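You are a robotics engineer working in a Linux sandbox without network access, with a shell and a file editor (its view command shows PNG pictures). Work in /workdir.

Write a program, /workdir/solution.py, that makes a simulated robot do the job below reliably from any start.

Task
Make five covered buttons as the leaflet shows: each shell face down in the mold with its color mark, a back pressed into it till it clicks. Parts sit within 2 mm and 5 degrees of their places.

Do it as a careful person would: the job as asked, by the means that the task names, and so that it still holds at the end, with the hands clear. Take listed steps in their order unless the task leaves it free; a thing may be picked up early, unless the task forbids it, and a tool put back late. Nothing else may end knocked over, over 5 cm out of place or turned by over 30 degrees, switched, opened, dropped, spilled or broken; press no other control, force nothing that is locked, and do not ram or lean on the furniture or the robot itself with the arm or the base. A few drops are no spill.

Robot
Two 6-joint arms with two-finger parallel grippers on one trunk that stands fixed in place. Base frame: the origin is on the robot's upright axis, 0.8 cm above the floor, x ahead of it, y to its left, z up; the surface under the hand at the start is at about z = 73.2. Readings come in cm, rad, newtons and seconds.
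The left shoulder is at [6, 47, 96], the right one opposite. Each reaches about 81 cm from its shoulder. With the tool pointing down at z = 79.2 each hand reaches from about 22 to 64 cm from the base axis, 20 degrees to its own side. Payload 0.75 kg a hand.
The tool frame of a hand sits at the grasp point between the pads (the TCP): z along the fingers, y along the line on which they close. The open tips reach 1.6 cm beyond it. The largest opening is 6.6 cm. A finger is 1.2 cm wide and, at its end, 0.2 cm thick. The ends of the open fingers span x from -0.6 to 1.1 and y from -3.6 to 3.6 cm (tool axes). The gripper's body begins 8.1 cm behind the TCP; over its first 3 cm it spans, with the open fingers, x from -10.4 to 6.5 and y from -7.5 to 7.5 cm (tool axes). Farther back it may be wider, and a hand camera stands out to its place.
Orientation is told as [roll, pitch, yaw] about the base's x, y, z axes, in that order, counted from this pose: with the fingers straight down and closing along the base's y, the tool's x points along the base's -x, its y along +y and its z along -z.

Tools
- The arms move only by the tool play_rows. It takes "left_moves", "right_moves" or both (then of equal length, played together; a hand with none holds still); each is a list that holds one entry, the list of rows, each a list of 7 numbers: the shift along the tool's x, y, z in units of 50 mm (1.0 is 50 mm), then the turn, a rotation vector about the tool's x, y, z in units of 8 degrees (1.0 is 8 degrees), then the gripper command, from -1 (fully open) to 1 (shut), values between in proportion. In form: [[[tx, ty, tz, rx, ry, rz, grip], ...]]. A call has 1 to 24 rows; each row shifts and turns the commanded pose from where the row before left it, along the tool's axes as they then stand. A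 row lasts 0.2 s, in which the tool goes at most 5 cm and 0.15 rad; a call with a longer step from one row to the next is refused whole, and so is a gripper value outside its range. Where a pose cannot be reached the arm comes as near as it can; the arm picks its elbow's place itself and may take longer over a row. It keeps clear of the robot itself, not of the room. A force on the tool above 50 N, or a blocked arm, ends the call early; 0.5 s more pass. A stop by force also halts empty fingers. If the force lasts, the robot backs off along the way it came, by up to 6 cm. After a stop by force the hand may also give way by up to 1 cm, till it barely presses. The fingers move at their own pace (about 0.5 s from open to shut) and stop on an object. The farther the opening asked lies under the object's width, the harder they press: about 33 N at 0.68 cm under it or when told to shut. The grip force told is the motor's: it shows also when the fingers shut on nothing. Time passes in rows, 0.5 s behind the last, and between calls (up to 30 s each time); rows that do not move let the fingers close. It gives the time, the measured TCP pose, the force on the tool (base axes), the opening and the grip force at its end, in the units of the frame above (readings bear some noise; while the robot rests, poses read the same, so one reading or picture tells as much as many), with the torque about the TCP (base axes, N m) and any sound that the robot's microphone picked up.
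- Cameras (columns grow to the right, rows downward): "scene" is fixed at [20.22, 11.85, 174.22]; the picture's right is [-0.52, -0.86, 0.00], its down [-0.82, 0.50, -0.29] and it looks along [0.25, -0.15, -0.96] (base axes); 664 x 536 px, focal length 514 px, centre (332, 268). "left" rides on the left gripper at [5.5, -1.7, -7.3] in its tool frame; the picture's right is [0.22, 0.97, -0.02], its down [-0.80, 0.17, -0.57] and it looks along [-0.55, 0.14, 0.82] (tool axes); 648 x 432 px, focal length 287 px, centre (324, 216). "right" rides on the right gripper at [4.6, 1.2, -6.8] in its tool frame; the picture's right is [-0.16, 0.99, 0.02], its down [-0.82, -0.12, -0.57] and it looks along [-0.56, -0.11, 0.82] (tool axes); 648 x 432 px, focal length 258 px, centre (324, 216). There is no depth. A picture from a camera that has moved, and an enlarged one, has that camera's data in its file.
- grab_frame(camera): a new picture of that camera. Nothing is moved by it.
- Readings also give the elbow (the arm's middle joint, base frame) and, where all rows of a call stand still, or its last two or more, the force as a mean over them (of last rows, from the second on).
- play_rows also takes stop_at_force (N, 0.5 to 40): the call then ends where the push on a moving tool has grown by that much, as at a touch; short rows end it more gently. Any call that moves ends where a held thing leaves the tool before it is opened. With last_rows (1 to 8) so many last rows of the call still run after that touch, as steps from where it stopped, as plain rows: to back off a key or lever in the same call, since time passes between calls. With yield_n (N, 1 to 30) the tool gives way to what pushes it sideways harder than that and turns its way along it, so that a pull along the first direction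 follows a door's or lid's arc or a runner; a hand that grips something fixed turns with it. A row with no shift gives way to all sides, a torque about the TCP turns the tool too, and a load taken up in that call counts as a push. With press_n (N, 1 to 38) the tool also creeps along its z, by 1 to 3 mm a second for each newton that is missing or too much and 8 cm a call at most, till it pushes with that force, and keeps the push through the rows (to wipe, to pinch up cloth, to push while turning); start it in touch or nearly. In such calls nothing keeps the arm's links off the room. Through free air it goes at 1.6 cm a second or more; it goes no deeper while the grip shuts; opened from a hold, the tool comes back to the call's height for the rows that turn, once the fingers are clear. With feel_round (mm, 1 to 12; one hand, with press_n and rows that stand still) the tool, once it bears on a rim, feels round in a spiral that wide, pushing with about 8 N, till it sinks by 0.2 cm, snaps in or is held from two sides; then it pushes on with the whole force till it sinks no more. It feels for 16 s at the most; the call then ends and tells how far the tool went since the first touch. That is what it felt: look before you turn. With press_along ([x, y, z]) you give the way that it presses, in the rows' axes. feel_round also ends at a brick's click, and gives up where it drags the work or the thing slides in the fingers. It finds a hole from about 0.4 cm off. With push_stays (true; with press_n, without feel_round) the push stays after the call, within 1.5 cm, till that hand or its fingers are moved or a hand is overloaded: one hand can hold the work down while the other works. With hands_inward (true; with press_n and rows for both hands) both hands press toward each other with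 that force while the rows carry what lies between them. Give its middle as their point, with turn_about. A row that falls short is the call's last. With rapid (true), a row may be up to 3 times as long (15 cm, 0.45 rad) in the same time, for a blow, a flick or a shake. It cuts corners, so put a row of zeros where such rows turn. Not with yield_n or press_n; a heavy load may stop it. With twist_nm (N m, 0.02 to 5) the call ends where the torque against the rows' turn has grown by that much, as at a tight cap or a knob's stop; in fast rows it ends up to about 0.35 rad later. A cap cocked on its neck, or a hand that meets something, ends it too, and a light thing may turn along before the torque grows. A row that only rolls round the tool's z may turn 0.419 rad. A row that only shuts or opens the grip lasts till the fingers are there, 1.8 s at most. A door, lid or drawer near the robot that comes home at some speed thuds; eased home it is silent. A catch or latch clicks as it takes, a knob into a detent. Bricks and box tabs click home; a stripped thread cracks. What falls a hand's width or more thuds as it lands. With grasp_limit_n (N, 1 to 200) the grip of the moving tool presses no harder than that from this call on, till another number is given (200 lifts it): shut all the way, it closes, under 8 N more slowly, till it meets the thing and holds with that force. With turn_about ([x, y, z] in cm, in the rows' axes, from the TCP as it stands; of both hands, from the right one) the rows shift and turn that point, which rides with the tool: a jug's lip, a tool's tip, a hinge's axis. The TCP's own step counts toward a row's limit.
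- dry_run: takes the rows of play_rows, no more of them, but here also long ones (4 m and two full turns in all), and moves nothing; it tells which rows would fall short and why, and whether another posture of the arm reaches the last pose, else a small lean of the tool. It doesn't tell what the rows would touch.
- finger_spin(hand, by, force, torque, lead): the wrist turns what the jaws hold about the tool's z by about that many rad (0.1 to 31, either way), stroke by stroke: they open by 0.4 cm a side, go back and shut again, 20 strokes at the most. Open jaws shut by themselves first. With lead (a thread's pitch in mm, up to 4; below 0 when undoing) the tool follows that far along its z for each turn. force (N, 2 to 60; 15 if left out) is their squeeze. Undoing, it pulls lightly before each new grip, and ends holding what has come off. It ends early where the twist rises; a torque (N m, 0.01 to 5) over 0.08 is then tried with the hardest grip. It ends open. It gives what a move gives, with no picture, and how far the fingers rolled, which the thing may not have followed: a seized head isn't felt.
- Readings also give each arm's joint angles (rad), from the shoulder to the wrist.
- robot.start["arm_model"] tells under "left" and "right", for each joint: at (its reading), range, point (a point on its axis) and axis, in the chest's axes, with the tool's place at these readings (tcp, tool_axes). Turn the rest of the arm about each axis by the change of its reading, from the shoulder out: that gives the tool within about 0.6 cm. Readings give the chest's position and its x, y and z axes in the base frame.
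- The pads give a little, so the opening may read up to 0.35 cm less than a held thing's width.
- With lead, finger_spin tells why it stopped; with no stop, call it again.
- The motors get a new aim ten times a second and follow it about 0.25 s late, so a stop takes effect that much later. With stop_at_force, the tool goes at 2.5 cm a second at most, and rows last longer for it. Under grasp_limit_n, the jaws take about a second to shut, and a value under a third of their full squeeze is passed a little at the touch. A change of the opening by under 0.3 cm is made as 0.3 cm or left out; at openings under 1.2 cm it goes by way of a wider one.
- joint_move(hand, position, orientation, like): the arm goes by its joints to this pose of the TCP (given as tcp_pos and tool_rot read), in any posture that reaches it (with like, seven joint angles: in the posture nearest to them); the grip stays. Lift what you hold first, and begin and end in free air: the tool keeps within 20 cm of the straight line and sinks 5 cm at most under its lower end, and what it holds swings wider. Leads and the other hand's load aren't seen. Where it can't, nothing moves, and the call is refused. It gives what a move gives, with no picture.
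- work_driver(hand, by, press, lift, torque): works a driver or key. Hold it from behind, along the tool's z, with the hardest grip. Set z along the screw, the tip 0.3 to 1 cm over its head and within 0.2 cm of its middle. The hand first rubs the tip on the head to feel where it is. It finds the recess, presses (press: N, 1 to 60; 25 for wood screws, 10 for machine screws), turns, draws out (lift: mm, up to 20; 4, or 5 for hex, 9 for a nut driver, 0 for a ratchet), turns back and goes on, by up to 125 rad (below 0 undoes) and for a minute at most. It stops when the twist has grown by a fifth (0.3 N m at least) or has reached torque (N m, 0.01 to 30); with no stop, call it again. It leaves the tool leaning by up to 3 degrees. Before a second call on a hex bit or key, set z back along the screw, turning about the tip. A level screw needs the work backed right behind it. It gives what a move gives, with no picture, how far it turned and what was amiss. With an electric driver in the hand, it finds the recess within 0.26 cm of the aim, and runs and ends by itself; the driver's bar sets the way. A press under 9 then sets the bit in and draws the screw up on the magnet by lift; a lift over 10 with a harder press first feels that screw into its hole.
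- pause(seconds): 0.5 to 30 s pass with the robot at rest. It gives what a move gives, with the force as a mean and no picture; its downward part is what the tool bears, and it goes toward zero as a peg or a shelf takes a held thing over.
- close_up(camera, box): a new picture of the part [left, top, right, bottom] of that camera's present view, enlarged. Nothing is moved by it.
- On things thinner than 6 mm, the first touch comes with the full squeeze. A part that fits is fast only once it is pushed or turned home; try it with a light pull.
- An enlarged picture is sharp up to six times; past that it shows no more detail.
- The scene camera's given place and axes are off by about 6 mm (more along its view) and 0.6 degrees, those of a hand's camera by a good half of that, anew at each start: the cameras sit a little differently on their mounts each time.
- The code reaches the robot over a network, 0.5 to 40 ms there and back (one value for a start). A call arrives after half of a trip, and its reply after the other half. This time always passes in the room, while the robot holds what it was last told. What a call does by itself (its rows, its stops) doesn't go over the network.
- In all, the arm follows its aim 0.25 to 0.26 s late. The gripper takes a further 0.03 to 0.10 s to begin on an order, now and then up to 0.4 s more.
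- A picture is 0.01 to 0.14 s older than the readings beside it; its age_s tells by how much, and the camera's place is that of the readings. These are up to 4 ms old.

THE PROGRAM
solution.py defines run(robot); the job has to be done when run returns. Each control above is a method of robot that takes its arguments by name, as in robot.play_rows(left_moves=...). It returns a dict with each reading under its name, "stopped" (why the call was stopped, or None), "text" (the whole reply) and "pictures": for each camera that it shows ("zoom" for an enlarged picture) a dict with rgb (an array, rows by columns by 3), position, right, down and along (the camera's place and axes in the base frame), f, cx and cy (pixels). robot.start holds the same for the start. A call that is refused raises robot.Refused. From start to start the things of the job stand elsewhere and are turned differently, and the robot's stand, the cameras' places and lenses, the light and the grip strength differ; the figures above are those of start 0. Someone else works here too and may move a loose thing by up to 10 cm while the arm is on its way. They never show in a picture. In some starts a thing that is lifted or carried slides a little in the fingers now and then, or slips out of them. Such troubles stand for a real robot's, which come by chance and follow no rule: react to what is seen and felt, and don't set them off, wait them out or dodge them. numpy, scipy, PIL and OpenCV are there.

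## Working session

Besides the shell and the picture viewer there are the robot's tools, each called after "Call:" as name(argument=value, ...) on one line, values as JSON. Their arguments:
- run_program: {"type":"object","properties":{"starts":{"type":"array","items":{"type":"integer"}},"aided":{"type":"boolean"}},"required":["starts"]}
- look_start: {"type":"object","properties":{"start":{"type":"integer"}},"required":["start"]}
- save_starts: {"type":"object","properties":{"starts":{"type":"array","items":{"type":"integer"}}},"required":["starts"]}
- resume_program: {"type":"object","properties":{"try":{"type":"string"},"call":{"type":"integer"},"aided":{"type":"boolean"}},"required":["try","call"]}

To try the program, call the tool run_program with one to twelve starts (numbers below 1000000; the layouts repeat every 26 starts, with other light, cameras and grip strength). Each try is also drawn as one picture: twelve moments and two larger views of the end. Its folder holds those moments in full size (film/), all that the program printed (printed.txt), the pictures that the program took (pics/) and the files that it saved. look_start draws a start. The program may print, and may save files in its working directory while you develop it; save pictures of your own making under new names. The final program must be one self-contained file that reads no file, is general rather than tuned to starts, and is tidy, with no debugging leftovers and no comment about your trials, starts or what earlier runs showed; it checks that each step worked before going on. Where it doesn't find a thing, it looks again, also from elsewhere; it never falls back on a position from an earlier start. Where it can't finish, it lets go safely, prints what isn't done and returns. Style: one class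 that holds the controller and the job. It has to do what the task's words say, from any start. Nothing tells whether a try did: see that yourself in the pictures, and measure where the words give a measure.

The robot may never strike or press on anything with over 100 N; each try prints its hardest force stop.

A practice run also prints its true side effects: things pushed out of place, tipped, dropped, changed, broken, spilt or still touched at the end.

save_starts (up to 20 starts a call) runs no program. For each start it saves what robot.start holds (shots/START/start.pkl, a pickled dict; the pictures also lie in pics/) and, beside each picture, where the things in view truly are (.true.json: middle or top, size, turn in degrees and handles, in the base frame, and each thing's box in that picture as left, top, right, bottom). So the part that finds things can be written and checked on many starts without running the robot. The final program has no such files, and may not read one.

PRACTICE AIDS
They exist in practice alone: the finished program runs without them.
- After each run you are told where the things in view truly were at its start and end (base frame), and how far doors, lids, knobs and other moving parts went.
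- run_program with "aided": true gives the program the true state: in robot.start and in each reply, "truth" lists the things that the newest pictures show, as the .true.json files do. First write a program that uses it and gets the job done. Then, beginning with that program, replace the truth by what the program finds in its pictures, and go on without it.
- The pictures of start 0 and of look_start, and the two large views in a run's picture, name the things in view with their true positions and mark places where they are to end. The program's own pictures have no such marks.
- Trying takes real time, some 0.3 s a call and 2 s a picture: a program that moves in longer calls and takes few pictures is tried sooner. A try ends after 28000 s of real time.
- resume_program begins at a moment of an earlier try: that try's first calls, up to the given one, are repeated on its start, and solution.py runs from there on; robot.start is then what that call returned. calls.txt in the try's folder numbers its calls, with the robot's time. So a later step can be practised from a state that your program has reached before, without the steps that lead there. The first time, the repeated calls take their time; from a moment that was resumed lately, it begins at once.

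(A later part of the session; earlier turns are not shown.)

```bash
cd /workdir && sed -n 1,420p solution.py
```

```text
"""Makes five covered buttons: shells into their molds, backs pressed into the shells.

Lengths are in cm and poses are 4 x 4 matrices. The world frame is the ruled cutting mat: z = 0 on
the mat, x and y along its lines. Every hand picture is registered to these lines, which keeps both
arms calibrated. The "hand" frame has the tool's axes and lies between the very tips of the fingers.
"""
from collections import Counter
from itertools import combinations, product
from types import SimpleNamespace as Record

import cv2
import numpy as np
from scipy import ndimage
from scipy.spatial.transform import Rotation

# The mat: the size of its cells, and its rough height, which the cameras refine
CELL, MAT_HEIGHT = 2.54, 74.0

# The robot
JOINTS = [0, 1, 3, 4, 5, 6]                 # the third of the seven readings is a fixed joint
FINE_JOINTS = [1, 3, 4]                     # shoulder and wrist make the last millimetres
LAG_RISING = np.array([.003, .007, .006, .003, .006, .005])         # command minus angle, by friction
LAG_FALLING = np.array([-.003, -.023, -.005, -.003, -.008, -.005])
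STIFFNESS = np.array([270, 270, 270, 70, 70, 70]) * 100.0           # N cm / rad
OPEN, TIP_BEYOND_TCP = 6.6, 1.6
GRIPPER_BODY = np.array([(x, side * y, -9.7) for x, y in ((6.5, 3), (2, 7.5), (-2, 7.5), (-10.4, 3.5))
                         for side in (-1, 1)])
# Points of the fingers, the gripper's body and the wrist, and how far ahead of the base the trunk keeps them
HAND_POINTS = np.array([(0, 4.1, -5), (0, -4.1, -5), (0, 2.4, -10.8), (0, -2.4, -10.8), (-5.9, 0, -26.6)])
TRUNK_FRONT = np.array([20.4, 20.4, 22.2, 22.2, 17.0])
# What an arm's readings may miss: joint offsets, a shift of the stand, a shift and a turn of the camera
ARM_DOUBT = np.diag([.04, .02, .02, .07, .05, .05] + [3, 3, 1.2] + [.3] * 3 + [.008] * 3) ** 2
BELIEVABLE = 6                              # standard deviations
DOWN = np.diag([-1.0, 1, -1, 1])
UP = np.array([0, 0, 1.0])

# The things at scale 1. Each has its origin in the middle of its rim's top; a back's x runs along its shank.
SHELL_RADIUS = {"small": 1.45, "medium": 1.9, "large": 2.4}
MOLDS = [("small", 11.2), ("medium", 6.2), ("large", 0.0), ("medium", -6.2), ("small", -11.2)]
MOLD_TOP, MOLD_DEPTH, MOLD_WALL, SHELL_HEIGHT, SHELL_DEPTH, DISC_HEIGHT = 2.9, 0.7, 0.456, 1.1, 0.35, 0.3
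DOME_FOOT = 0.62                            # the height of an overturned shell's shoulder
SHANK = np.array([1.3, 0.5, 1.0])
MARK = np.array([-4.15, 0, -0.7])           # a colour mark, from its mold
BLOCK_MIDDLE, BLOCK_HALF = np.array([-0.9, 0, -0.7]), np.array([4.5, 14.05])

# Working
CLEAR_HEIGHT = 6.6                          # the fingertips cross the table this high
PACE = 3.5                                  # cm a row
PATIENCE = 600                              # seconds for one part
TOUCH, HARDEST_PRESS = 10, 35               # N
PARK = (26, 35)                             # ahead of and beside the robot
CALIBRATION_STATIONS = [(32, 20, 24, 0, -10), (40, 25, 15, 30, 10), (38, 30, 20, -70, -20), (28, 12, 14, -45, 0),
                        (26, 20, 10, 0, 0)]
TRAY = (-3, 26)                             # ahead of and beside the block: where parts are looked for first
VIEWPOINTS = [(11, 27, 0), (2, 31, -80), (-4, 22, 0), (-4, 4, -30), (8, 5, -70), (3, 35, 70), (-15, 15, -20),
              (19, 30, 0)]                  # and where else, with the camera's yaw
DETOUR = 4                                  # planning costs: a stop on the mat,
END_GRIP, ASKEW = 25, 40                    # a shank held by its ends, or set out of line,
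BALKED = 10                                 # a posture in which a step has failed,
CRAMPED = 200                               # and, as a last resort, the gripper's body close by something
SURE = 0.5                                  # the share of its edges by which a part is known


class Mishap(Exception):
    """A step did not work out."""


def norm(v):
    return np.linalg.norm(v, axis=-1)


def unit(v):
    return v / (norm(v)[..., None] + 1e-12)


def pose(shift=(0, 0, 0), turn=(0, 0, 0)):
    """The pose with this position and rotation vector."""
    T = np.eye(4)
    T[:3, :3], T[:3, 3] = cv2.Rodrigues(np.array(turn, float))[0], shift
    return T


def turn_of(T):
    return Rotation.from_matrix(T[:3, :3]).as_rotvec()


def spin(angle):
    return pose(turn=(0, 0, angle))


def leaning(pitch):
    """A hand that points down, and ahead by this angle."""
    return pose(turn=(0, -pitch, 0)) @ DOWN


def inverse(T):
    return np.linalg.inv(T)


def apply(T, points):
    return np.asarray(points) @ T[:3, :3].T + T[:3, 3]


def nudged(T, step):
    """T shifted by step[:3] and turned about its own origin by step[3:], both in the outer axes."""
    moved = pose(turn=step[3:]) @ T
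    moved[:3, 3] = T[:3, 3] + step[:3]
    return moved


def gap(A, B):
    """The step that nudges A into B."""
    return np.r_[B[:3, 3] - A[:3, 3], turn_of(B[:3, :3] @ A[:3, :3].T)]


def apart(A, B):
    """The level distance between two poses."""
    return norm(A[:2, 3] - B[:2, 3])


def beside(points, T, half, radius):
    """The level distance of points from an upright box at pose T with these half sides and round corners."""
    return norm(np.maximum(np.abs(apply(inverse(T), points)[..., :2]) - half, 0)) - radius


def best_of(scored):
    return max(scored, key=lambda entry: entry[1])


def raised(T, height):
    return pose(UP * height) @ T


def drawn_back(hand, length):
    """The hand drawn up between the planes of its fingers."""
    return pose(length * unit(UP - hand[2, 1] * hand[:3, 1])) @ hand


def tilt_of(T):
    return np.arccos(np.clip(T[2, 2], -1, 1))


def yaw_of(T):
    return np.arctan2(T[1, 0], T[0, 0])


def angle_about(axis, a, b):
    return np.arctan2((np.cross(a, b) * axis).sum(axis=-1), (a * b).sum(axis=-1))


def project(view, points):
    local = apply(inverse(view.pose), points)
    return view.centre + view.f * local[..., :2] / np.maximum(local[..., 2:], 0.1)


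def along_sight(view, T, height):
    """An upright pose at this height that is seen in the same place as T."""
    eye = view.pose[:3, 3]
    return pose(eye + (T[:3, 3] - eye) * (height - eye[2]) / (T[2, 3] - eye[2]))


def robust_step(jacobian, residual, weight, width, damping=1e-6):
    """One Gauss-Newton step that disregards residuals far beyond the width."""
    weighted = jacobian.T * (weight / (1 + (residual / width) ** 2) ** 2)
    return -np.linalg.solve(weighted @ jacobian + damping * np.eye(len(weighted)), weighted @ residual)


# A shape is an array of edge samples, each a point, the edge's direction and a face that shows the edge.

def ring(radius, height, outward=0, count=48):
    """A circular edge that shows from above, from outside (outward 1) or from inside (-1)."""
    angle = np.linspace(0, 2 * np.pi, count, endpoint=False)
    radial = np.stack([np.cos(angle), np.sin(angle), 0 * angle], axis=1)
    face = outward * radial + UP * (not outward)
    return np.stack([radius * radial + height * UP, np.cross(UP, radial), face], axis=1)


def line(a, b, face, count=8):
    points = np.linspace(a, b, count + 2)[1:-1]
    return np.stack(np.broadcast_arrays(points, unit(np.subtract(b, a)), face), axis=1)


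def placed(shape, T=np.eye(4), scale=1.0):
    shape = shape @ T[:3, :3].T
    shape[:, 0] = shape[:, 0] * scale + T[:3, 3]
    return shape


def mold_outside(radius):
    return np.vstack([ring(radius + MOLD_WALL, -0.03), ring(radius + MOLD_WALL, -0.63, 1)])


def mold_inside(radius):
    return np.vstack([ring(radius + 0.178, 0), ring(radius + 0.058, -0.12), ring(radius + 0.045, -MOLD_DEPTH, -1)])


def shell_rings(radius):
    return np.vstack([ring(radius, -0.07), ring(radius - 0.16, 0), ring(radius - 0.26, -0.1),
                      ring(radius - 0.26, -SHELL_DEPTH, -1)])


def back_rings(radius):
    return np.vstack([ring(radius, -0.05), ring(radius - 0.05, 0), ring(radius - 0.205, 0), ring(0.8, 0),
                      ring(radius, -0.215, 1)])


def underside_rings(radius):
    return np.vstack([ring(radius - 0.085, 0), ring(radius, -0.085), ring(radius, -0.25, 1)])


def dome_rings(radius):
    """The outline of an overturned shell: the far half of its shoulder and the near half of its foot."""
    return np.vstack([ring(radius, 0, -1, 96), ring(radius, -DOME_FOOT, 1, 96)]) + np.outer((0, 0, 0.11), UP)


def pleats_shape(radius):
    """The wavy edge of the cloth that is tucked into a shell."""
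    angle = (np.arange(26)[:, None] + [-0.2, -0.07, 0.07, 0.2]).reshape(-1, 1) * np.pi / 13
    radial = np.hstack([np.cos(angle), np.sin(angle), 0 * angle])
    share = 0.62 + 0.04 * np.sin(13 * angle)
    run = unit(share * np.cross(UP, radial) + 0.52 * np.cos(13 * angle) * radial)
    past_wall = unit((radius * (1 - share) - 0.2) * UP - SHELL_DEPTH * radial)
    return np.stack([radius * share * radial - SHELL_DEPTH * UP, run, past_wall], axis=1)


def shank_shape():
    x, y, z = SHANK * (0.5, 0.5, 1)
    edges = []
    for a, b in product((-1, 1), repeat=2):
        edges += [line((a * x, b * y, 0), (a * x, b * y, z - 0.2), face) for face in ((a, 0, 0), (0, b, 0))]
        edges.append(line((0, b * y, z), (a * (x - 0.2), b * y, z), UP))
        edges.append(line((0, b * y, 0), (a * x, b * y, 0), (0, b, 0), 4))
    return np.vstack(edges)


def finger_corners(side, width, length):
    """A fingertip's corners, indexed by tip or root, inner or outer face, far or camera's side."""
    tip = np.array([[(x, side * (width / 2 + y), 0) for x in (-0.5, 0.5)] for y in (0, 0.14)])
    taper = np.array([[(x, side * y, -1) for x in (-0.37, 0.19)] for y in (0.1, 0.44)])
    return np.stack([tip, tip + length * taper])


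def fingers_shape(width):
    edges = []
    for side in (-1, 1):
        tip, root = finger_corners(side, width, 1.2)
        edges += [line(tip[0, 0], tip[0, 1], -UP), line(tip[0, 0], root[0, 0], -UP), line(tip[1, 1], root[1, 1], -UP)]
    return np.vstack(edges)


# Turns about the vertical, and tilts away from it, that are tried in planning and in recognising.
SPINS = np.array([spin(k * np.pi / 12) for k in range(24)])
LEANS = [np.eye(4)] + [pose(turn=(tilt * np.cos(way), tilt * np.sin(way), 0))
                       for tilt, count in ((0.3, 6), (0.55, 12), (0.75, 14), (0.93, 16))
                       for way in np.arange(count) * 2 * np.pi / count]


class ButtonMaker:
    """Controls the two arms, finds the things with the hands' cameras, and does the job."""

    def __init__(self, robot):
        self.robot, self.reading, self.clicked = robot, robot.start, False
        self.random, self.scale = np.random.default_rng(0), 1.0
        self.base, self.arms, self.block, self.home = None, [], None, None
        self.molds = [Record(size=size, along=along, mark=None, shell=None, back=None, done=False)
                      for size, along in MOLDS]
        self.mishaps = 0
        self.loose, self.bad_spots, self.disturbed, self.last_seen = [], [], False, None

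    # ------------------------------------------------------------------ arms

    def make_arm(self, name):
        """An arm's kinematic model, its camera's mount and its state."""
        start = self.robot.start
        model, chest = start["arm_model"][name], np.array(start["chest position"])
        arm = Record(name=name, side=1 if name == "left" else -1,
                     opening=OPEN, load=None, parked=False, sag=0, balked=[],
                     zero=np.array(model["at"])[JOINTS], limits=np.array(model["range"])[JOINTS],
                     points=np.array(model["point"])[JOINTS] + chest, axes=unit(np.array(model["axis"])[JOINTS]),
                     tool=pose(model["tcp"] + chest, turn_of(np.array(model["tool_axes"]).T)))
        view = self.as_view(start["pictures"][name])
        arm.mount, arm.half_view = inverse(arm.tool) @ view.pose, np.arctan(view.centre[1] / view.f)
        arm.eye = pose((0, 0, -TIP_BEYOND_TCP)) @ arm.mount
        arm.error, arm.doubt, arm.seen_at = np.zeros(15), ARM_DOUBT, arm.zero
        self.adopt_reading(arm)
        return arm

    def other(self, arm):
        return self.arms[arm is self.arms[0]]

    @staticmethod
    def forward(arm, q):
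        """The tool's pose as the robot reckons it, and its Jacobian."""
        T, axes, points = np.eye(4), np.empty((6, 3)), np.empty((6, 3))
        for i in range(6):
            axes[i], points[i] = T[:3, :3] @ arm.axes[i], apply(T, arm.points[i])
            T = T @ pose(turn=arm.axes[i] * (q[i] - arm.zero[i]))
            T[:3, 3] = points[i] - T[:3, :3] @ arm.points[i]
        T = T @ arm.tool
        return T, np.vstack([np.cross(axes, T[:3, 3] - points).T, axes.T])

    def true_forward(self, arm, q):
        """The hand's calibrated pose on the mat, and its Jacobian."""
        tool, J = self.forward(arm, q + arm.error[:6])
        tool = pose(arm.error[6:9]) @ self.base @ tool
        hand = tool @ nudged(arm.mount, arm.error[9:]) @ inverse(arm.eye)
        shifts, turns = self.base[:3, :3] @ J[:3], self.base[:3, :3] @ J[3:]
        return hand, np.vstack([shifts + np.cross(turns.T, hand[:3, 3] - tool[:3, 3]).T, turns])

    @staticmethod
    def solve(forward, arm, goal, q):
        """Joint angles near q for the goal, and by how much they miss it."""
        scale = np.array([1, 1, 1, 20, 20, 20.0])
        for _ in range(25):
            T, J = forward(arm, q)
            miss, J = gap(T, goal) * scale, J * scale[:, None]
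            if norm(miss) < 1e-3:
                break
            step = np.linalg.solve(J.T @ J + (0.01 + norm(miss)) * np.eye(6), J.T @ miss)
            q = q + step / max(1, np.abs(step).max() / 0.4)
        return q, norm(miss)

    def read_tool(self, arm):
        turn = Rotation.from_euler("xyz", self.reading[arm.name + "_tool_rot"]).as_rotvec()
        return pose(self.reading[arm.name + "_tcp_pos"], turn) @ DOWN

    def joints(self, arm, tool=None):
        """The joint angles, refined by the finer reading of the tool's pose."""
        rough = np.array(self.reading[arm.name + "_joint angles"])[JOINTS]
        return self.solve(self.forward, arm, self.read_tool(arm) if tool is None else tool, rough)[0]

    def hand(self, arm):
        return self.true_forward(arm, self.joints(arm))[0]

    def width(self, arm):
        return self.reading[arm.name + "_gripper_width"]

    def pressure(self, arm):
        return self.reading[arm.name + "_contact_force"][2]

    def adopt_reading(self, arm):
        """After a stop the commanded pose is the measured one."""
        arm.sent, arm.aim = self.read_tool(arm), self.joints(arm)

    @staticmethod
    def angles(arm, tools):
        """The angles between the links, with the elbow up, for any array of tool poses."""
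        upper, fore, hand = norm(np.diff(np.vstack([arm.points[[1, 2, 4]], arm.tool[:3, 3]]), axis=0))
        closing, pointing, tcp = np.moveaxis(tools[..., :3, 1:], -1, 0)
        out = tcp - hand * pointing - arm.points[1]
        span, bearing = norm(out), np.arctan2(out[..., 1], out[..., 0])
        slope = np.arcsin(out[..., 2] / span)
        rise, fall = (np.arccos(np.clip((a * a + span * span - b * b) / (2 * a * span), -1, 1))
                      for a, b in ((upper, fore), (fore, upper)))
        ahead = unit(out * (1, 1, 0))
        forearm = ahead * np.cos(slope - fall)[..., None] + UP * np.sin(slope - fall)[..., None]
        hinge = unit(np.cross(forearm, pointing))
        return np.stack([-arm.side * bearing, -slope - rise, rise + fall,
                         -arm.side * angle_about(forearm, np.cross(UP, ahead), hinge),
                         angle_about(hinge, forearm, pointing),
                         -arm.side * angle_about(pointing, hinge, closing)], axis=-1)

    @staticmethod
    def room(arm, q):
        """How far the joints are from their limits."""
        return np.minimum(q - arm.limits[:, 0], arm.limits[:, 1] - q).min(axis=-1)

    def postures(self, arm, hands):
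        """Joint angles for any array of hand poses, and by how much they stay within their ranges."""
        tools = inverse(pose(arm.error[6:9]) @ self.base) @ hands @ arm.eye @ inverse(nudged(arm.mount, arm.error[9:]))
        angles = self.angles(arm, tools) - arm.error[:6]
        q = angles + arm.zero - self.angles(arm, arm.tool)
        return q, np.minimum.reduce([self.room(arm, q), angles[..., 2] - 0.2, q[..., 4] - 0.25])

    def play(self, arm, aims, rest=1):
        """Sends the arm through these commanded joint angles, a row each. False if it was stopped."""
        way = [arm.aim]
        for aim in list(aims) + [aims[-1]] * rest:
            step = gap(self.forward(arm, way[-1])[0], self.forward(arm, aim)[0])
            way.extend(np.linspace(way[-1], aim, int(max(norm(step[:3]) / 4.7, norm(step[3:]) / 0.141)) + 2)[1:])
        for first in range(1, len(way), 24):
            rows, sent = [], arm.sent
            for aim in way[first:first + 24]:
                tool = self.forward(arm, aim)[0]
                step, sent = inverse(sent) @ tool, tool
                row = np.r_[step[:3, 3] / 5, turn_of(step) / np.radians(8), 1 - 2 * arm.opening / OPEN]
                rows.append(np.round(row, 7).tolist())
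            self.reading = self.robot.play_rows(**{arm.name + "_moves": [rows]})
            arm.sent, arm.aim = sent, aim
            self.clicked |= any(sound in self.reading["text"].partition("heard")[2] for sound in ("snap", "click"))
            if self.reading["stopped"]:
                self.adopt_reading(arm)
                return False
            if "out of reach" in self.reading["text"]:
                arm.balked.append(way[-1])
                self.renew_command(arm)
                return False
        return True

    def renew_command(self, arm):
        """Commands a known pose, a little above the hand, after rows have fallen short."""
        try:
            tool = raised(self.read_tool(arm), 1)
            self.reading = self.robot.joint_move(hand=arm.name, position=tool[:3, 3].tolist(),
                                                 orientation=list(self.reading[arm.name + "_tool_rot"]),
                                                 like=list(self.reading[arm.name + "_joint angles"]))
            arm.sent, arm.aim = tool, self.joints(arm, tool)
        except self.robot.Refused:
            self.adopt_reading(arm)

    def glide(self, arm, aim, pace, rest=1):
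        """Takes the command along a straight line to the aim, by pace cm a row at most."""
        begin, end = arm.sent[:3, 3], self.forward(arm, aim)[0][:3, 3]
        count = int(norm(end - begin) / pace) + 1
        while True:
            shares = np.linspace(0, 1, count + 1)[:, None]
            seeds = arm.aim + shares * (aim - arm.aim)
            tools = [self.forward(arm, q)[0] for q in seeds]
            widest = max(norm(gap(a, b)[3:]) for a, b in zip(tools, tools[1:]))
            if widest < 0.14:
```

```bash
cd /workdir && sed -n 420,830p solution.py
```

```text
            if widest < 0.14:
                break
            count = int(count * widest / 0.14) + 1
        for tool, share in zip(tools, shares):
            tool[:3, 3] = begin + share * (end - begin)
        way = [self.solve(self.forward, arm, tool, q) + (q,) for tool, q in zip(tools[1:-1], seeds[1:-1])]
        straight = all(miss < 0.05 and self.room(arm, exact) > 0 for exact, miss, _ in way)
        return self.play(arm, [exact if straight else q for exact, _, q in way] + [aim], rest)

    def level_way(self, arm, begin, end):
        """Joint angles, a row each, for a straight way on which the hand turns about the vertical; or None."""
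        turn = yaw_of(end @ inverse(begin))
        lean = gap(spin(turn) @ begin, end)[3:]
        shift = end[:3, 3] - begin[:3, 3]
        for turn in (turn, turn - np.copysign(2 * np.pi, turn)):
            count = int(max(norm(shift) / PACE, (abs(turn) + norm(lean)) / 0.11)) + 1
            hands = [pose(begin[:3, 3] + share * shift) @ spin((share - 1) * turn) @ pose(turn=(share - 1) * lean)
                     @ pose(turn=turn_of(end)) for share in np.linspace(0, 1, count + 1)]
            q, room = self.postures(arm, np.array(hands))
            if room[1:].min() > -0.03 and np.abs(np.diff(q, axis=0)).max() < 0.5:
                return q[1:]
        return None

    def lead(self, arm):
        """How far the command lies below the hand, as an angle of the shoulder."""
        q = self.joints(arm)
        lifts = self.forward(arm, q)[1][2]
        return lifts @ (arm.aim - q) / lifts[1]

    def note_sag(self, arm, before):
        """Learns from a move up or down how far the shoulder sags."""
        shift = gap(before, self.hand(arm))
        if abs(shift[2]) > max(0.1, 0.7 * norm(shift[:2])):
            usual = LAG_RISING[1] if shift[2] < 0 else LAG_FALLING[1] - .004
            arm.sag = np.clip(self.lead(arm) - usual, -.025, min(arm.sag + .004, .005))

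    def move(self, arm, hand, rest=1):
        """Moves the hand to a pose, leading each joint by its friction."""
        goal, room = self.postures(arm, hand)
        if room < -0.12:
            raise Mishap(f"the {arm.name} arm cannot reach that far")
        goal, q, before = self.solve(self.true_forward, arm, hand, goal)[0], self.joints(arm), self.hand(arm)
        aim = goal + np.clip(arm.aim - q + 4 * (goal - q), LAG_FALLING, LAG_RISING)
        aim[1] += arm.sag
        way = self.level_way(arm, before, hand)
        if way is None or len(way) < 3:
            arrived = self.glide(arm, aim, PACE, rest)
        else:
            arrived = self.play(arm, way + np.linspace(arm.aim - q, aim - way[-1], len(way) + 1)[1:], rest)
        if not arrived:
            raise Mishap(f"the {arm.name} arm did not get there: {self.reading['stopped'] or 'out of reach'}")
        self.note_sag(arm, before)

    def settle(self, arm, hand, sideways, vertical, tries=10):
        """Brings the fingertips the last millimetres to a pose, asking less with each try. False if it fails."""
        for count in range(tries + 1):
            now, J = self.true_forward(arm, self.joints(arm))
            miss = hand[:3, 3] - now[:3, 3]
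            near = max(norm(miss[:2]) / sideways, abs(miss[2]) / vertical) < 1 + count / 8
            if near or count == tries or miss[2] < 0 and self.pressure(arm) > TOUCH:
                return near
            step = np.zeros(6)
            step[FINE_JOINTS] = 0.8 * np.linalg.solve(J[:3, FINE_JOINTS], miss)
            lead = self.lead(arm) - arm.sag
            if abs(step[1] * J[2, 1]) < vertical / 2:
                step[1] = 0
            elif step[1] > 0:
                step[1] += max(0, LAG_RISING[1] - .003 - lead)
            else:
                step[1] += min(-.002, LAG_FALLING[1] - lead)
            if not self.glide(arm, arm.aim + step, 0.6, rest=0):
                return False
            self.note_sag(arm, now)

    def grip(self, arm, opening, rows=2):
        arm.opening = float(np.clip(opening, 0, OPEN))
        return self.play(arm, [arm.aim], rows - 1)

    # ------------------------------------------------------------------ cameras and the mat

    @staticmethod
    def as_view(picture):
        axes = np.stack([picture["right"], picture["down"], picture["along"]], axis=1)
        return Record(rgb=np.asarray(picture["rgb"]), pose=pose(picture["position"], turn_of(axes)),
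                      f=picture["f"], centre=np.array([picture["cx"], picture["cy"]]) - 0.5,
                      registered=False, hidden=None, slopes=None, fields={})

    @staticmethod
    def mat_lines(view):
        """Points on light, straight lines on green: their rays, line planes and weights."""
        red, green, blue = cv2.split(cv2.GaussianBlur(view.rgb.astype(np.float32), (0, 0), 2))
        mat = (green > 1.1 * red + 2) & (green > 0.8 * blue) & (green > 30)
        mat = cv2.erode(mat.astype(np.uint8), np.ones((5, 5)), borderValue=0) > 0
        light = np.log(view.rgb.mean(axis=2, dtype=np.float32) + 15)
        gx, gy, xx, xy, yy = (ndimage.gaussian_filter(light, 1.4, order=order)[mat]
                              for order in ((0, 1), (1, 0), (0, 2), (1, 1), (2, 0)))
        spread = np.hypot((xx - yy) / 2, xy)
        bold = spread - (xx + yy) / 2
        across = np.exp(0.5j * np.arctan2(-2 * xy, yy - xx))
        offset = (gx * across.real + gy * across.imag) / np.maximum(bold, 1e-9)
        ridge = (bold > 0.006) & (np.abs(2 * spread - bold) < 0.4 * bold) & (np.abs(offset) < 0.65)
        mat[mat] = ridge
        piece = ndimage.label(mat, np.ones((3, 3)))[0][mat] - 1
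        length = np.bincount(piece)[piece]

        def piece_mean(z):
            return (np.bincount(piece, z.real) + 1j * np.bincount(piece, z.imag))[piece] / length

        rows, columns = np.nonzero(mat)
        spot = columns - view.centre[0] + 1j * (rows - view.centre[1]) + (offset * across)[ridge]
        arm = spot - piece_mean(spot)
        along = piece_mean(arm ** 2)
        rays = np.stack([spot.real, spot.imag, np.full(len(spot), view.f)], axis=1) / view.f
        angle = np.angle(along) / 2
        planes = unit(np.cross(rays, np.stack([np.cos(angle), np.sin(angle), 0 * angle], axis=1)))
        keep = (length >= 8) & (piece_mean(arm * arm.conj()).real - np.abs(along) < 0.3)
        keep &= unit(rays) @ view.pose[2, :3] < -0.2
        return rays[keep], planes[keep], np.minimum(length[keep], 40) / 40

    @staticmethod
    def register(view, lines, turn_doubt, height_doubt):
        """The camera's pose by the mat's lines, starting from view.pose; None if they do not tell it."""
        rays, planes, weight = lines
        if len(rays) < 200:
            return None
        T = view.pose
        for width in np.geomspace(max(2 * turn_doubt, 0.02), 0.01, 7):
            normals = planes @ T[:3, :3].T
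            axis = (np.abs(normals[:, 0]) < np.abs(normals[:, 1])).astype(int)
            run = np.eye(3)[1 - axis]
            slant = (normals * run).sum(axis=1)
            if turn_doubt > 0.012:
                T = nudged(T, np.r_[0, 0, 0, robust_step(np.cross(normals, run), slant, weight, width)])
        rays, axis, weight = (values[np.abs(slant) < 0.06] for values in (rays, axis, weight))
        if np.bincount(axis, minlength=2).min() < 60:
            return None
        across = np.eye(3)[axis]
        sight = rays @ T[:3, :3].T
        slope = (sight * across).sum(axis=1) / -sight[:, 2]
        heights = T[2, 3] + np.linspace(-1, 1, 301) * min(0.3 + 3 * height_doubt, 0.25 * T[2, 3])
        beats = np.stack([np.exp(2j * np.pi / CELL * np.outer(heights, slope[axis == a][::3])).sum(axis=1)
                          for a in (0, 1)], axis=1)
        best = np.abs(beats).sum(axis=1).argmax()
        phase = -np.angle(beats[best]) / (2 * np.pi) * CELL
        T = pose(np.r_[(phase - T[:2, 3] + CELL / 2) % CELL - CELL / 2, heights[best] - T[2, 3]]) @ T
        for width in (3, 2, 2, 1, 0.6, 0.6):
            sight = rays @ T[:3, :3].T
            outward, foot = (sight * across).sum(axis=1), T[axis, 3]
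            number = np.round((foot - outward / sight[:, 2] * T[2, 3]) / CELL)
            normals = across * T[2, 3] + np.outer(number * CELL - foot, UP)
            pixels = view.f / norm((normals @ T[:3, :3])[:, :2])
            miss = (normals * sight).sum(axis=1) * pixels
            J = np.hstack([np.outer(outward, UP) - across * sight[:, 2:], np.cross(sight, normals)])
            T = nudged(T, robust_step(J * pixels[:, None], miss, weight, width))
        good = np.abs(miss) < 0.7
        if good.mean() < 0.6 or min(len(set(number[good & (axis == a)])) for a in (0, 1)) < 3:
            return None
        return T

    def find_mat(self):
        """The pose of the robot's base on the mat, from whichever camera sees enough of its lines."""
        for name in ("scene", "left", "right"):
            view = self.as_view(self.robot.start["pictures"][name])
            told, lines = view.pose, self.mat_lines(view)
            normals = lines[1] @ told[:3, :3].T
            yaw = np.angle(np.sum(lines[2] * np.exp(4j * np.arctan2(normals[:, 1], normals[:, 0])))) / 4
            for turn in (0, .01, -.01, .02, -.02):
                view.pose = raised(spin(turn - yaw) @ told, -MAT_HEIGHT)
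                found = self.register(view, lines, 0.01 if name == "scene" else 0.08, 1.3)
                if found is not None:
                    base = spin(yaw_of(found @ inverse(told)))
                    return pose(np.r_[(found - base @ told)[:2, 3], -MAT_HEIGHT]) @ base
        raise Mishap("the cutting mat is not in view")

    def calibrate(self, arm, view):
        """Registers a hand picture to the mat and updates the arm's error from it (Kalman filter)."""
        q = self.joints(arm, view.pose @ inverse(arm.mount))
        travel = min(norm(q - arm.seen_at), 1.0) + 0.01
        doubt = arm.doubt + travel * np.diag([.002] * 6 + [.06] * 3 + [0] * 6) ** 2
        before = arm.error

        def camera(error):
            arm.error = error
            return self.true_forward(arm, q)[0] @ arm.eye

        def linearised(error):
            others = [camera(error + 1e-4 * e) for e in np.eye(15)]
            T = camera(error)
            return T, np.array([gap(T, other) for other in others]).T / 1e-4

        view.pose, H = linearised(before)
        noise = np.diag([.01] * 3 + [.0006] * 3) ** 2
        expected = H @ doubt @ H.T + 6 * noise
        spread = np.sqrt(np.diag(expected))
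        found = self.register(view, self.mat_lines(view), spread[3:].max(), spread[2])
        if found is None:
            return
        cells = [pose((x, y, 0)) @ found for x, y in product((-CELL, 0, CELL), repeat=2)]
        misses = np.array([gap(view.pose, T) for T in cells])
        surprise = np.sqrt((misses @ inverse(expected) * misses).sum(axis=1))
        if surprise.min() > BELIEVABLE:
            return
        if np.sum(surprise < BELIEVABLE) > 1:       # it could be over any of several cells: count them anew from here
            doubt[6:8, 6:8] += (4 * CELL) ** 2 * np.eye(2)
        found = cells[surprise.argmin()]
        for _ in range(3):
            T, H = linearised(arm.error)
            gain = doubt @ H.T @ inverse(H @ doubt @ H.T + noise)
            arm.error = before + gain @ (gap(T, found) + H @ (arm.error - before))
        arm.doubt, arm.seen_at, view.pose, view.registered = doubt - gain @ H @ doubt, q, found, True

    def centre_base(self):
        """Puts the base where both arms have found their stand to be."""
        shift = np.mean([arm.error[6:8] for arm in self.arms], axis=0)
        self.base = pose((*shift, 0)) @ self.base
        for arm in self.arms:
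            arm.error[6:8] -= shift

    def look(self, arm):
        """A picture from the hand's camera, with its true pose."""
        view = self.as_view(self.robot.grab_frame(camera=arm.name)["pictures"][arm.name])
        self.calibrate(arm, view)
        self.mask_fingers(arm, view)
        return view

    def zoom(self, arm, wide, centre, radius):
        """An enlarged picture of a ball about the centre; the arm still stands as for the wide picture."""
        size = np.array(wide.rgb.shape[1::-1])
        outline = project(wide, centre + radius * unit(np.array(list(product((-1.0, 0, 1), repeat=3)))))
        span = np.round(size * np.clip((np.ptp(outline, axis=0) / size).max(), 1 / 6, 0.8)).astype(int)
        corner = np.clip(project(wide, centre) - span / 2, 0, size - span).astype(int)
        reply = self.robot.close_up(camera=arm.name, box=np.r_[corner, corner + span].tolist())
        view = self.as_view(reply["pictures"]["zoom"])
        view.pose = self.true_forward(arm, self.joints(arm, view.pose @ inverse(arm.mount)))[0] @ arm.eye
        self.mask_fingers(arm, view)
        return view

    @staticmethod
    def top_view(view, size=700, grain=0.1):
        """The picture as a camera in the same place would take it that looks straight down."""
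        top = Record(pose=pose(view.pose[:3, 3]) @ DOWN, f=view.pose[2, 3] / grain, centre=0, fields={})
        top.centre = size / 2 - project(top, apply(view.pose, 15 * UP) * (1, 1, 0))
        lens, old_lens = (np.array([[v.f, 0, v.centre[0]], [0, v.f, v.centre[1]], [0, 0, 1]]) for v in (top, view))
        warp = lens @ top.pose[:3, :3].T @ view.pose[:3, :3] @ inverse(old_lens)
        top.rgb = cv2.warpPerspective(view.rgb, warp, (size, size), None, cv2.INTER_CUBIC, cv2.BORDER_REPLICATE)
        top.seen = cv2.warpPerspective(1 - view.hidden, warp, (size, size)).astype(np.float32)
        return top

    # ------------------------------------------------------------------ shapes in pictures

    @staticmethod
    def hide(view, solid):
        cv2.fillConvexPoly(view.hidden, cv2.convexHull(project(view, solid).astype(np.int32)), 1)

    def mask_fingers(self, arm, view):
        view.hidden = np.zeros(view.rgb.shape[:2], np.uint8)
        for side in (-1, 1):
            knuckle = list(product((-3, 1.5), side * (self.width(arm) / 2 + np.array([0.7, 4.2])), (-5.8, -8)))
            for solid in (finger_corners(side, self.width(arm), 6.5).reshape(-1, 3), knuckle):
                self.hide(view, apply(view.pose @ inverse(arm.eye), solid))
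        view.hidden = cv2.dilate(view.hidden, np.ones((7, 7)))

    def mask_load(self, arm, view):
        if arm.load:
            part, T = arm.load.part, self.hand(arm) @ inverse(arm.load.held)
            self.hide(view, apply(T, np.vstack([ring(part.radius + 0.1, z)[:, 0] for z in (0, -part.foot)])))
        return view

    @staticmethod
    def slopes(rgb, blur):
        """The picture's two gradients, in units of the least step that counts as an edge."""
        light = cv2.GaussianBlur(rgb.astype(np.float32), (0, 0), blur)
        level = cv2.blur(cv2.dilate(light, np.ones((7, 7))), (3, 3))
        level = 0.7 * level + 0.3 * level.mean(axis=2, keepdims=True) + 15
        gx, gy = (cv2.Sobel(light, -1, *order) / 8 / level for order in ((1, 0), (0, 1)))
        least = 0.006 + 2 * float(np.percentile(norm(gx[::5, ::5]), 35))
        return gx / least, gy / least

    @staticmethod
    def outline(view, shape, T, framed=True):
        """The visible edge samples of a shape at pose T: their points, pixels and normals in the picture."""
        points, runs, faces = placed(shape, T).transpose(1, 0, 2)
        pixels = project(view, points)
        normals = unit(project(view, points + 0.01 * runs) - pixels)[:, ::-1] * (1, -1)
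        seen = (faces * unit(view.pose[:3, 3] - points)).sum(axis=1) > 0.1
        if framed:
            seen &= np.all((pixels > 2) & (pixels < np.array(view.rgb.shape[1::-1]) - 3), axis=1)
            if view.hidden is not None:
                seen[seen] = view.hidden[tuple(pixels[seen, ::-1].astype(int).T)] == 0
        return shape[seen, 0], pixels[seen], normals[seen]

    def matches(self, view, shape, T, grain):
        """Slides the shape's outline at pose T over the picture: the best level shifts of T, with scores."""
        shrink = min(1, round(norm(T[:3, 3] - view.pose[:3, 3]) / view.f / grain, 1) + 0.05)
        if shrink not in view.fields:
            gx, gy = self.slopes(cv2.resize(view.rgb, None, fx=shrink, fy=shrink, interpolation=cv2.INTER_AREA), 0.8)
            field = ((gx + 1j * gy) ** 2).sum(axis=2)
            view.fields[shrink] = field / (np.abs(field) + 4)
        field = view.fields[shrink]
        _, pixels, normals = self.outline(view, shape, T, framed=False)
        cells = np.round((pixels - project(view, T[:3, 3])) * shrink).astype(int)
        half = np.abs(cells).max(initial=1)
        kernel = np.zeros((2 * half + 1,) * 2, np.complex64)
        np.add.at(kernel, tuple(half + cells.T[::-1]), (normals @ (1, 1j)) ** 2 / len(cells))
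        score = sum(cv2.filter2D(part(field).copy(), -1, part(kernel).copy(), borderType=cv2.BORDER_CONSTANT)
                    for part in (np.real, np.imag))
        peaks = np.argwhere(score == ndimage.maximum_filter(score, 7))
        peaks = peaks[np.argsort(-score[tuple(peaks.T)])[:12]]
        pixels = (peaks[:, ::-1] + 0.5) / shrink - 0.5
        rays = np.c_[pixels - view.centre, np.full(len(peaks), view.f)] @ view.pose[:3, :3].T
        eye = view.pose[:3, 3] - T[:3, 3]
        return [(pose(eye - ray * eye[2] / ray[2]) @ T, score[tuple(peak)]) for ray, peak in zip(rays, peaks)]

    def edge_table(self, view, shape, T, spread, span):
        """For each visible edge sample: its motion in pixels by each spread of the pose, and for each
        pixel within the span across it, the place and strength of the nearest edge in the picture."""
        points, pixels, normals = self.outline(view, shape, T)
        if not len(points):
            return np.zeros((0, 6)), *np.zeros((2, 0, 2 * span + 1))
        if view.slopes is None:
            view.slopes = self.slopes(view.rgb, 1.0)
        motion = [((project(view, apply(T @ pose(step[:3], step[3:]), points)) - pixels) * normals).sum(axis=1)
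                  for step in 1e-3 * np.diag(spread)]
        offsets = np.arange(-span, span + 1)
        across = (pixels[:, None] + offsets[:, None] * normals[:, None]).astype(np.float32)
        gx, gy = (cv2.remap(slope, across, None, cv2.INTER_LINEAR) for slope in view.slopes)
        nx, ny = normals.T[..., None, None]
        step = norm(gx * nx + gy * ny)
        clean = np.maximum(step - 2 * norm(gx * ny - gy * nx), 0)
        before, after = np.roll(step, 1, axis=1), np.roll(step, -1, axis=1)
        peak = (step > before) & (step > after) & (clean > 0.5)
        place = offsets + peak * (after - before) / np.maximum(4 * step - 2 * before - 2 * after, 1e-6)
        strength = peak * clean ** 2 / (clean ** 2 + 1)
        peak[:, 0], strength[:, [0, -1]] = True, 0
        nearest = tuple(ndimage.distance_transform_edt(~peak, (1e4, 1), False, True))
        return 1e3 * np.array(motion).T, place[nearest], strength[nearest]

    def fit(self, views, shape, T, spread, reach=8):
        """Fits a shape to pictures from pose T, which may be off by the spread (shifts and turns in its
        own axes) and by reach pixels. Gives the pose, and the share of its edges that are there."""
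        spread, moved, share = np.array(spread, float), np.zeros(6), 0.0
        for reach, starts in ((reach, 60), (reach / 3 + 1, 30), (1, 1)):
            span = int(3 * reach + 5)
            J, place, strength = map(np.vstack, zip(*(self.edge_table(v, shape, T, spread, span) for v in views)))
            if len(J) < 30:
                return T, 0.0
            squares, rows = (J[:, :, None] * J[:, None]).reshape(-1, 36), np.arange(len(J))
            scatter = np.linalg.cholesky(inverse(np.eye(6) + J.T @ J / len(J) / reach ** 2))
            x = self.random.normal(size=(starts, 6)) @ scatter.T * np.linspace(0, 1.2, starts)[:, None] ** 0.5
            for width in np.r_[np.geomspace(1 + reach / 2, 1.2, 9), 1.2, 1.2]:
                shift = x @ J.T
                cells = np.clip(np.round(shift).astype(int) + span, 0, 2 * span)
                miss = place[rows, cells] - shift
                weight = strength[rows, cells] / (1 + (miss / width) ** 4)
                pull = (weight * miss) @ J / (2 * width) ** 2 - x - moved
                normal = (weight @ squares).reshape(-1, 6, 6) / (2 * width) ** 2 + np.eye(6)
                x = x + np.linalg.solve(normal, pull[..., None])[..., 0]
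            best = np.argmax(weight.mean(axis=1) - 0.004 * norm(x + moved) ** 2)
            step, moved, share = x[best] * spread, moved + x[best], weight[best].mean()
            T = T @ pose(step[:3], step[3:])
        return T, share

    def evidence(self, view, part, T):
        """How well both the rings and the finer detail of a part show at pose T, from 0 to 1."""
        shares = []
        for shape, fewest in ((part.body, 70), (part.detail, 14)):
            _, place, strength = self.edge_table(view, shape, T, np.ones(6), 5)
            shares.append(np.sum(strength[:, 5] / (1 + (place[:, 5] / 1.5) ** 4)) / max(len(place), fewest))
        return np.sqrt(np.prod(shares))

    def recognise(self, view, part, T, within, doubt, leans, turns):
        """Finds a part within so many cm of pose T, leaning from it by one of the leans and turned by one
        of the turns. Gives its pose and the evidence for it."""
        toward = view.pose[:3, 3] - T[:3, 3]
        facing = [T] + [T @ lean for lean in leans[1:] if (T @ lean)[:3, 2] @ unit(toward) > 0.4]
        guesses = [match for start in facing
                   for match in [m for m in self.matches(view, part.rings, start, 0.05) if apart(m[0], T) < within][:3]]
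        guesses = [guess for guess, score in sorted(guesses, key=lambda match: -match[1])[:6] if score > 0.3]
        spread = [doubt] * 3 + [0.12 if len(leans) > 1 else 0.03] * 2 + [turns[1] if len(turns) > 1 else 0.02]
        reach, fits = 1 + 0.06 * view.f / norm(toward), []
        for guess in guesses + [T]:
            found, _ = best_of(self.fit([view], part.shape, guess @ spin(turn), spread, reach)
                               for turn in np.resize(turns, max(3, len(turns))))
            fits.append((found, self.evidence(view, part, found)))
            if fits[-1][1] > SURE + 0.15:
                break
        return best_of(fits)

    def calibrate_fingers(self, arm, views):
        """Finds where the camera sits against the fingertips, from pictures of the open hand."""
        views = [Record(**{**vars(view), "pose": arm.eye, "hidden": None}) for view in views]
        shape, spread = fingers_shape(self.width(arm)), [.4] * 3 + [.004] * 3
        tips, _ = best_of(self.fit(views[:-1], shape, np.eye(4), spread, 10) for _ in range(4))
        tips, share = self.fit(views, shape, tips, spread, 2)
        arm.eye = inverse(tips) @ arm.eye
        return share

    # ------------------------------------------------------------------ finding the things

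    def make_part(self, kind, size, overturned=False):
        """The model of a shell or a back. That of an overturned one has its z axis out of the plain face."""
        r = SHELL_RADIUS[size] - 0.3 * (kind == "back")
        if overturned:
            rings = body = detail = dome_rings(r) if kind == "shell" else underside_rings(r)
            turns, foot, top = [0], DOME_FOOT if kind == "shell" else DISC_HEIGHT, 0
        elif kind == "shell":
            body, detail = shell_rings(r), pleats_shape(r)
            rings = np.vstack([body, ring(0.62 * r, -SHELL_DEPTH)])
            turns, foot, top = np.arange(3) * 2 * np.pi / 39, SHELL_HEIGHT, 0
        else:
            rings, body, detail = back_rings(r), back_rings(r), shank_shape()
```

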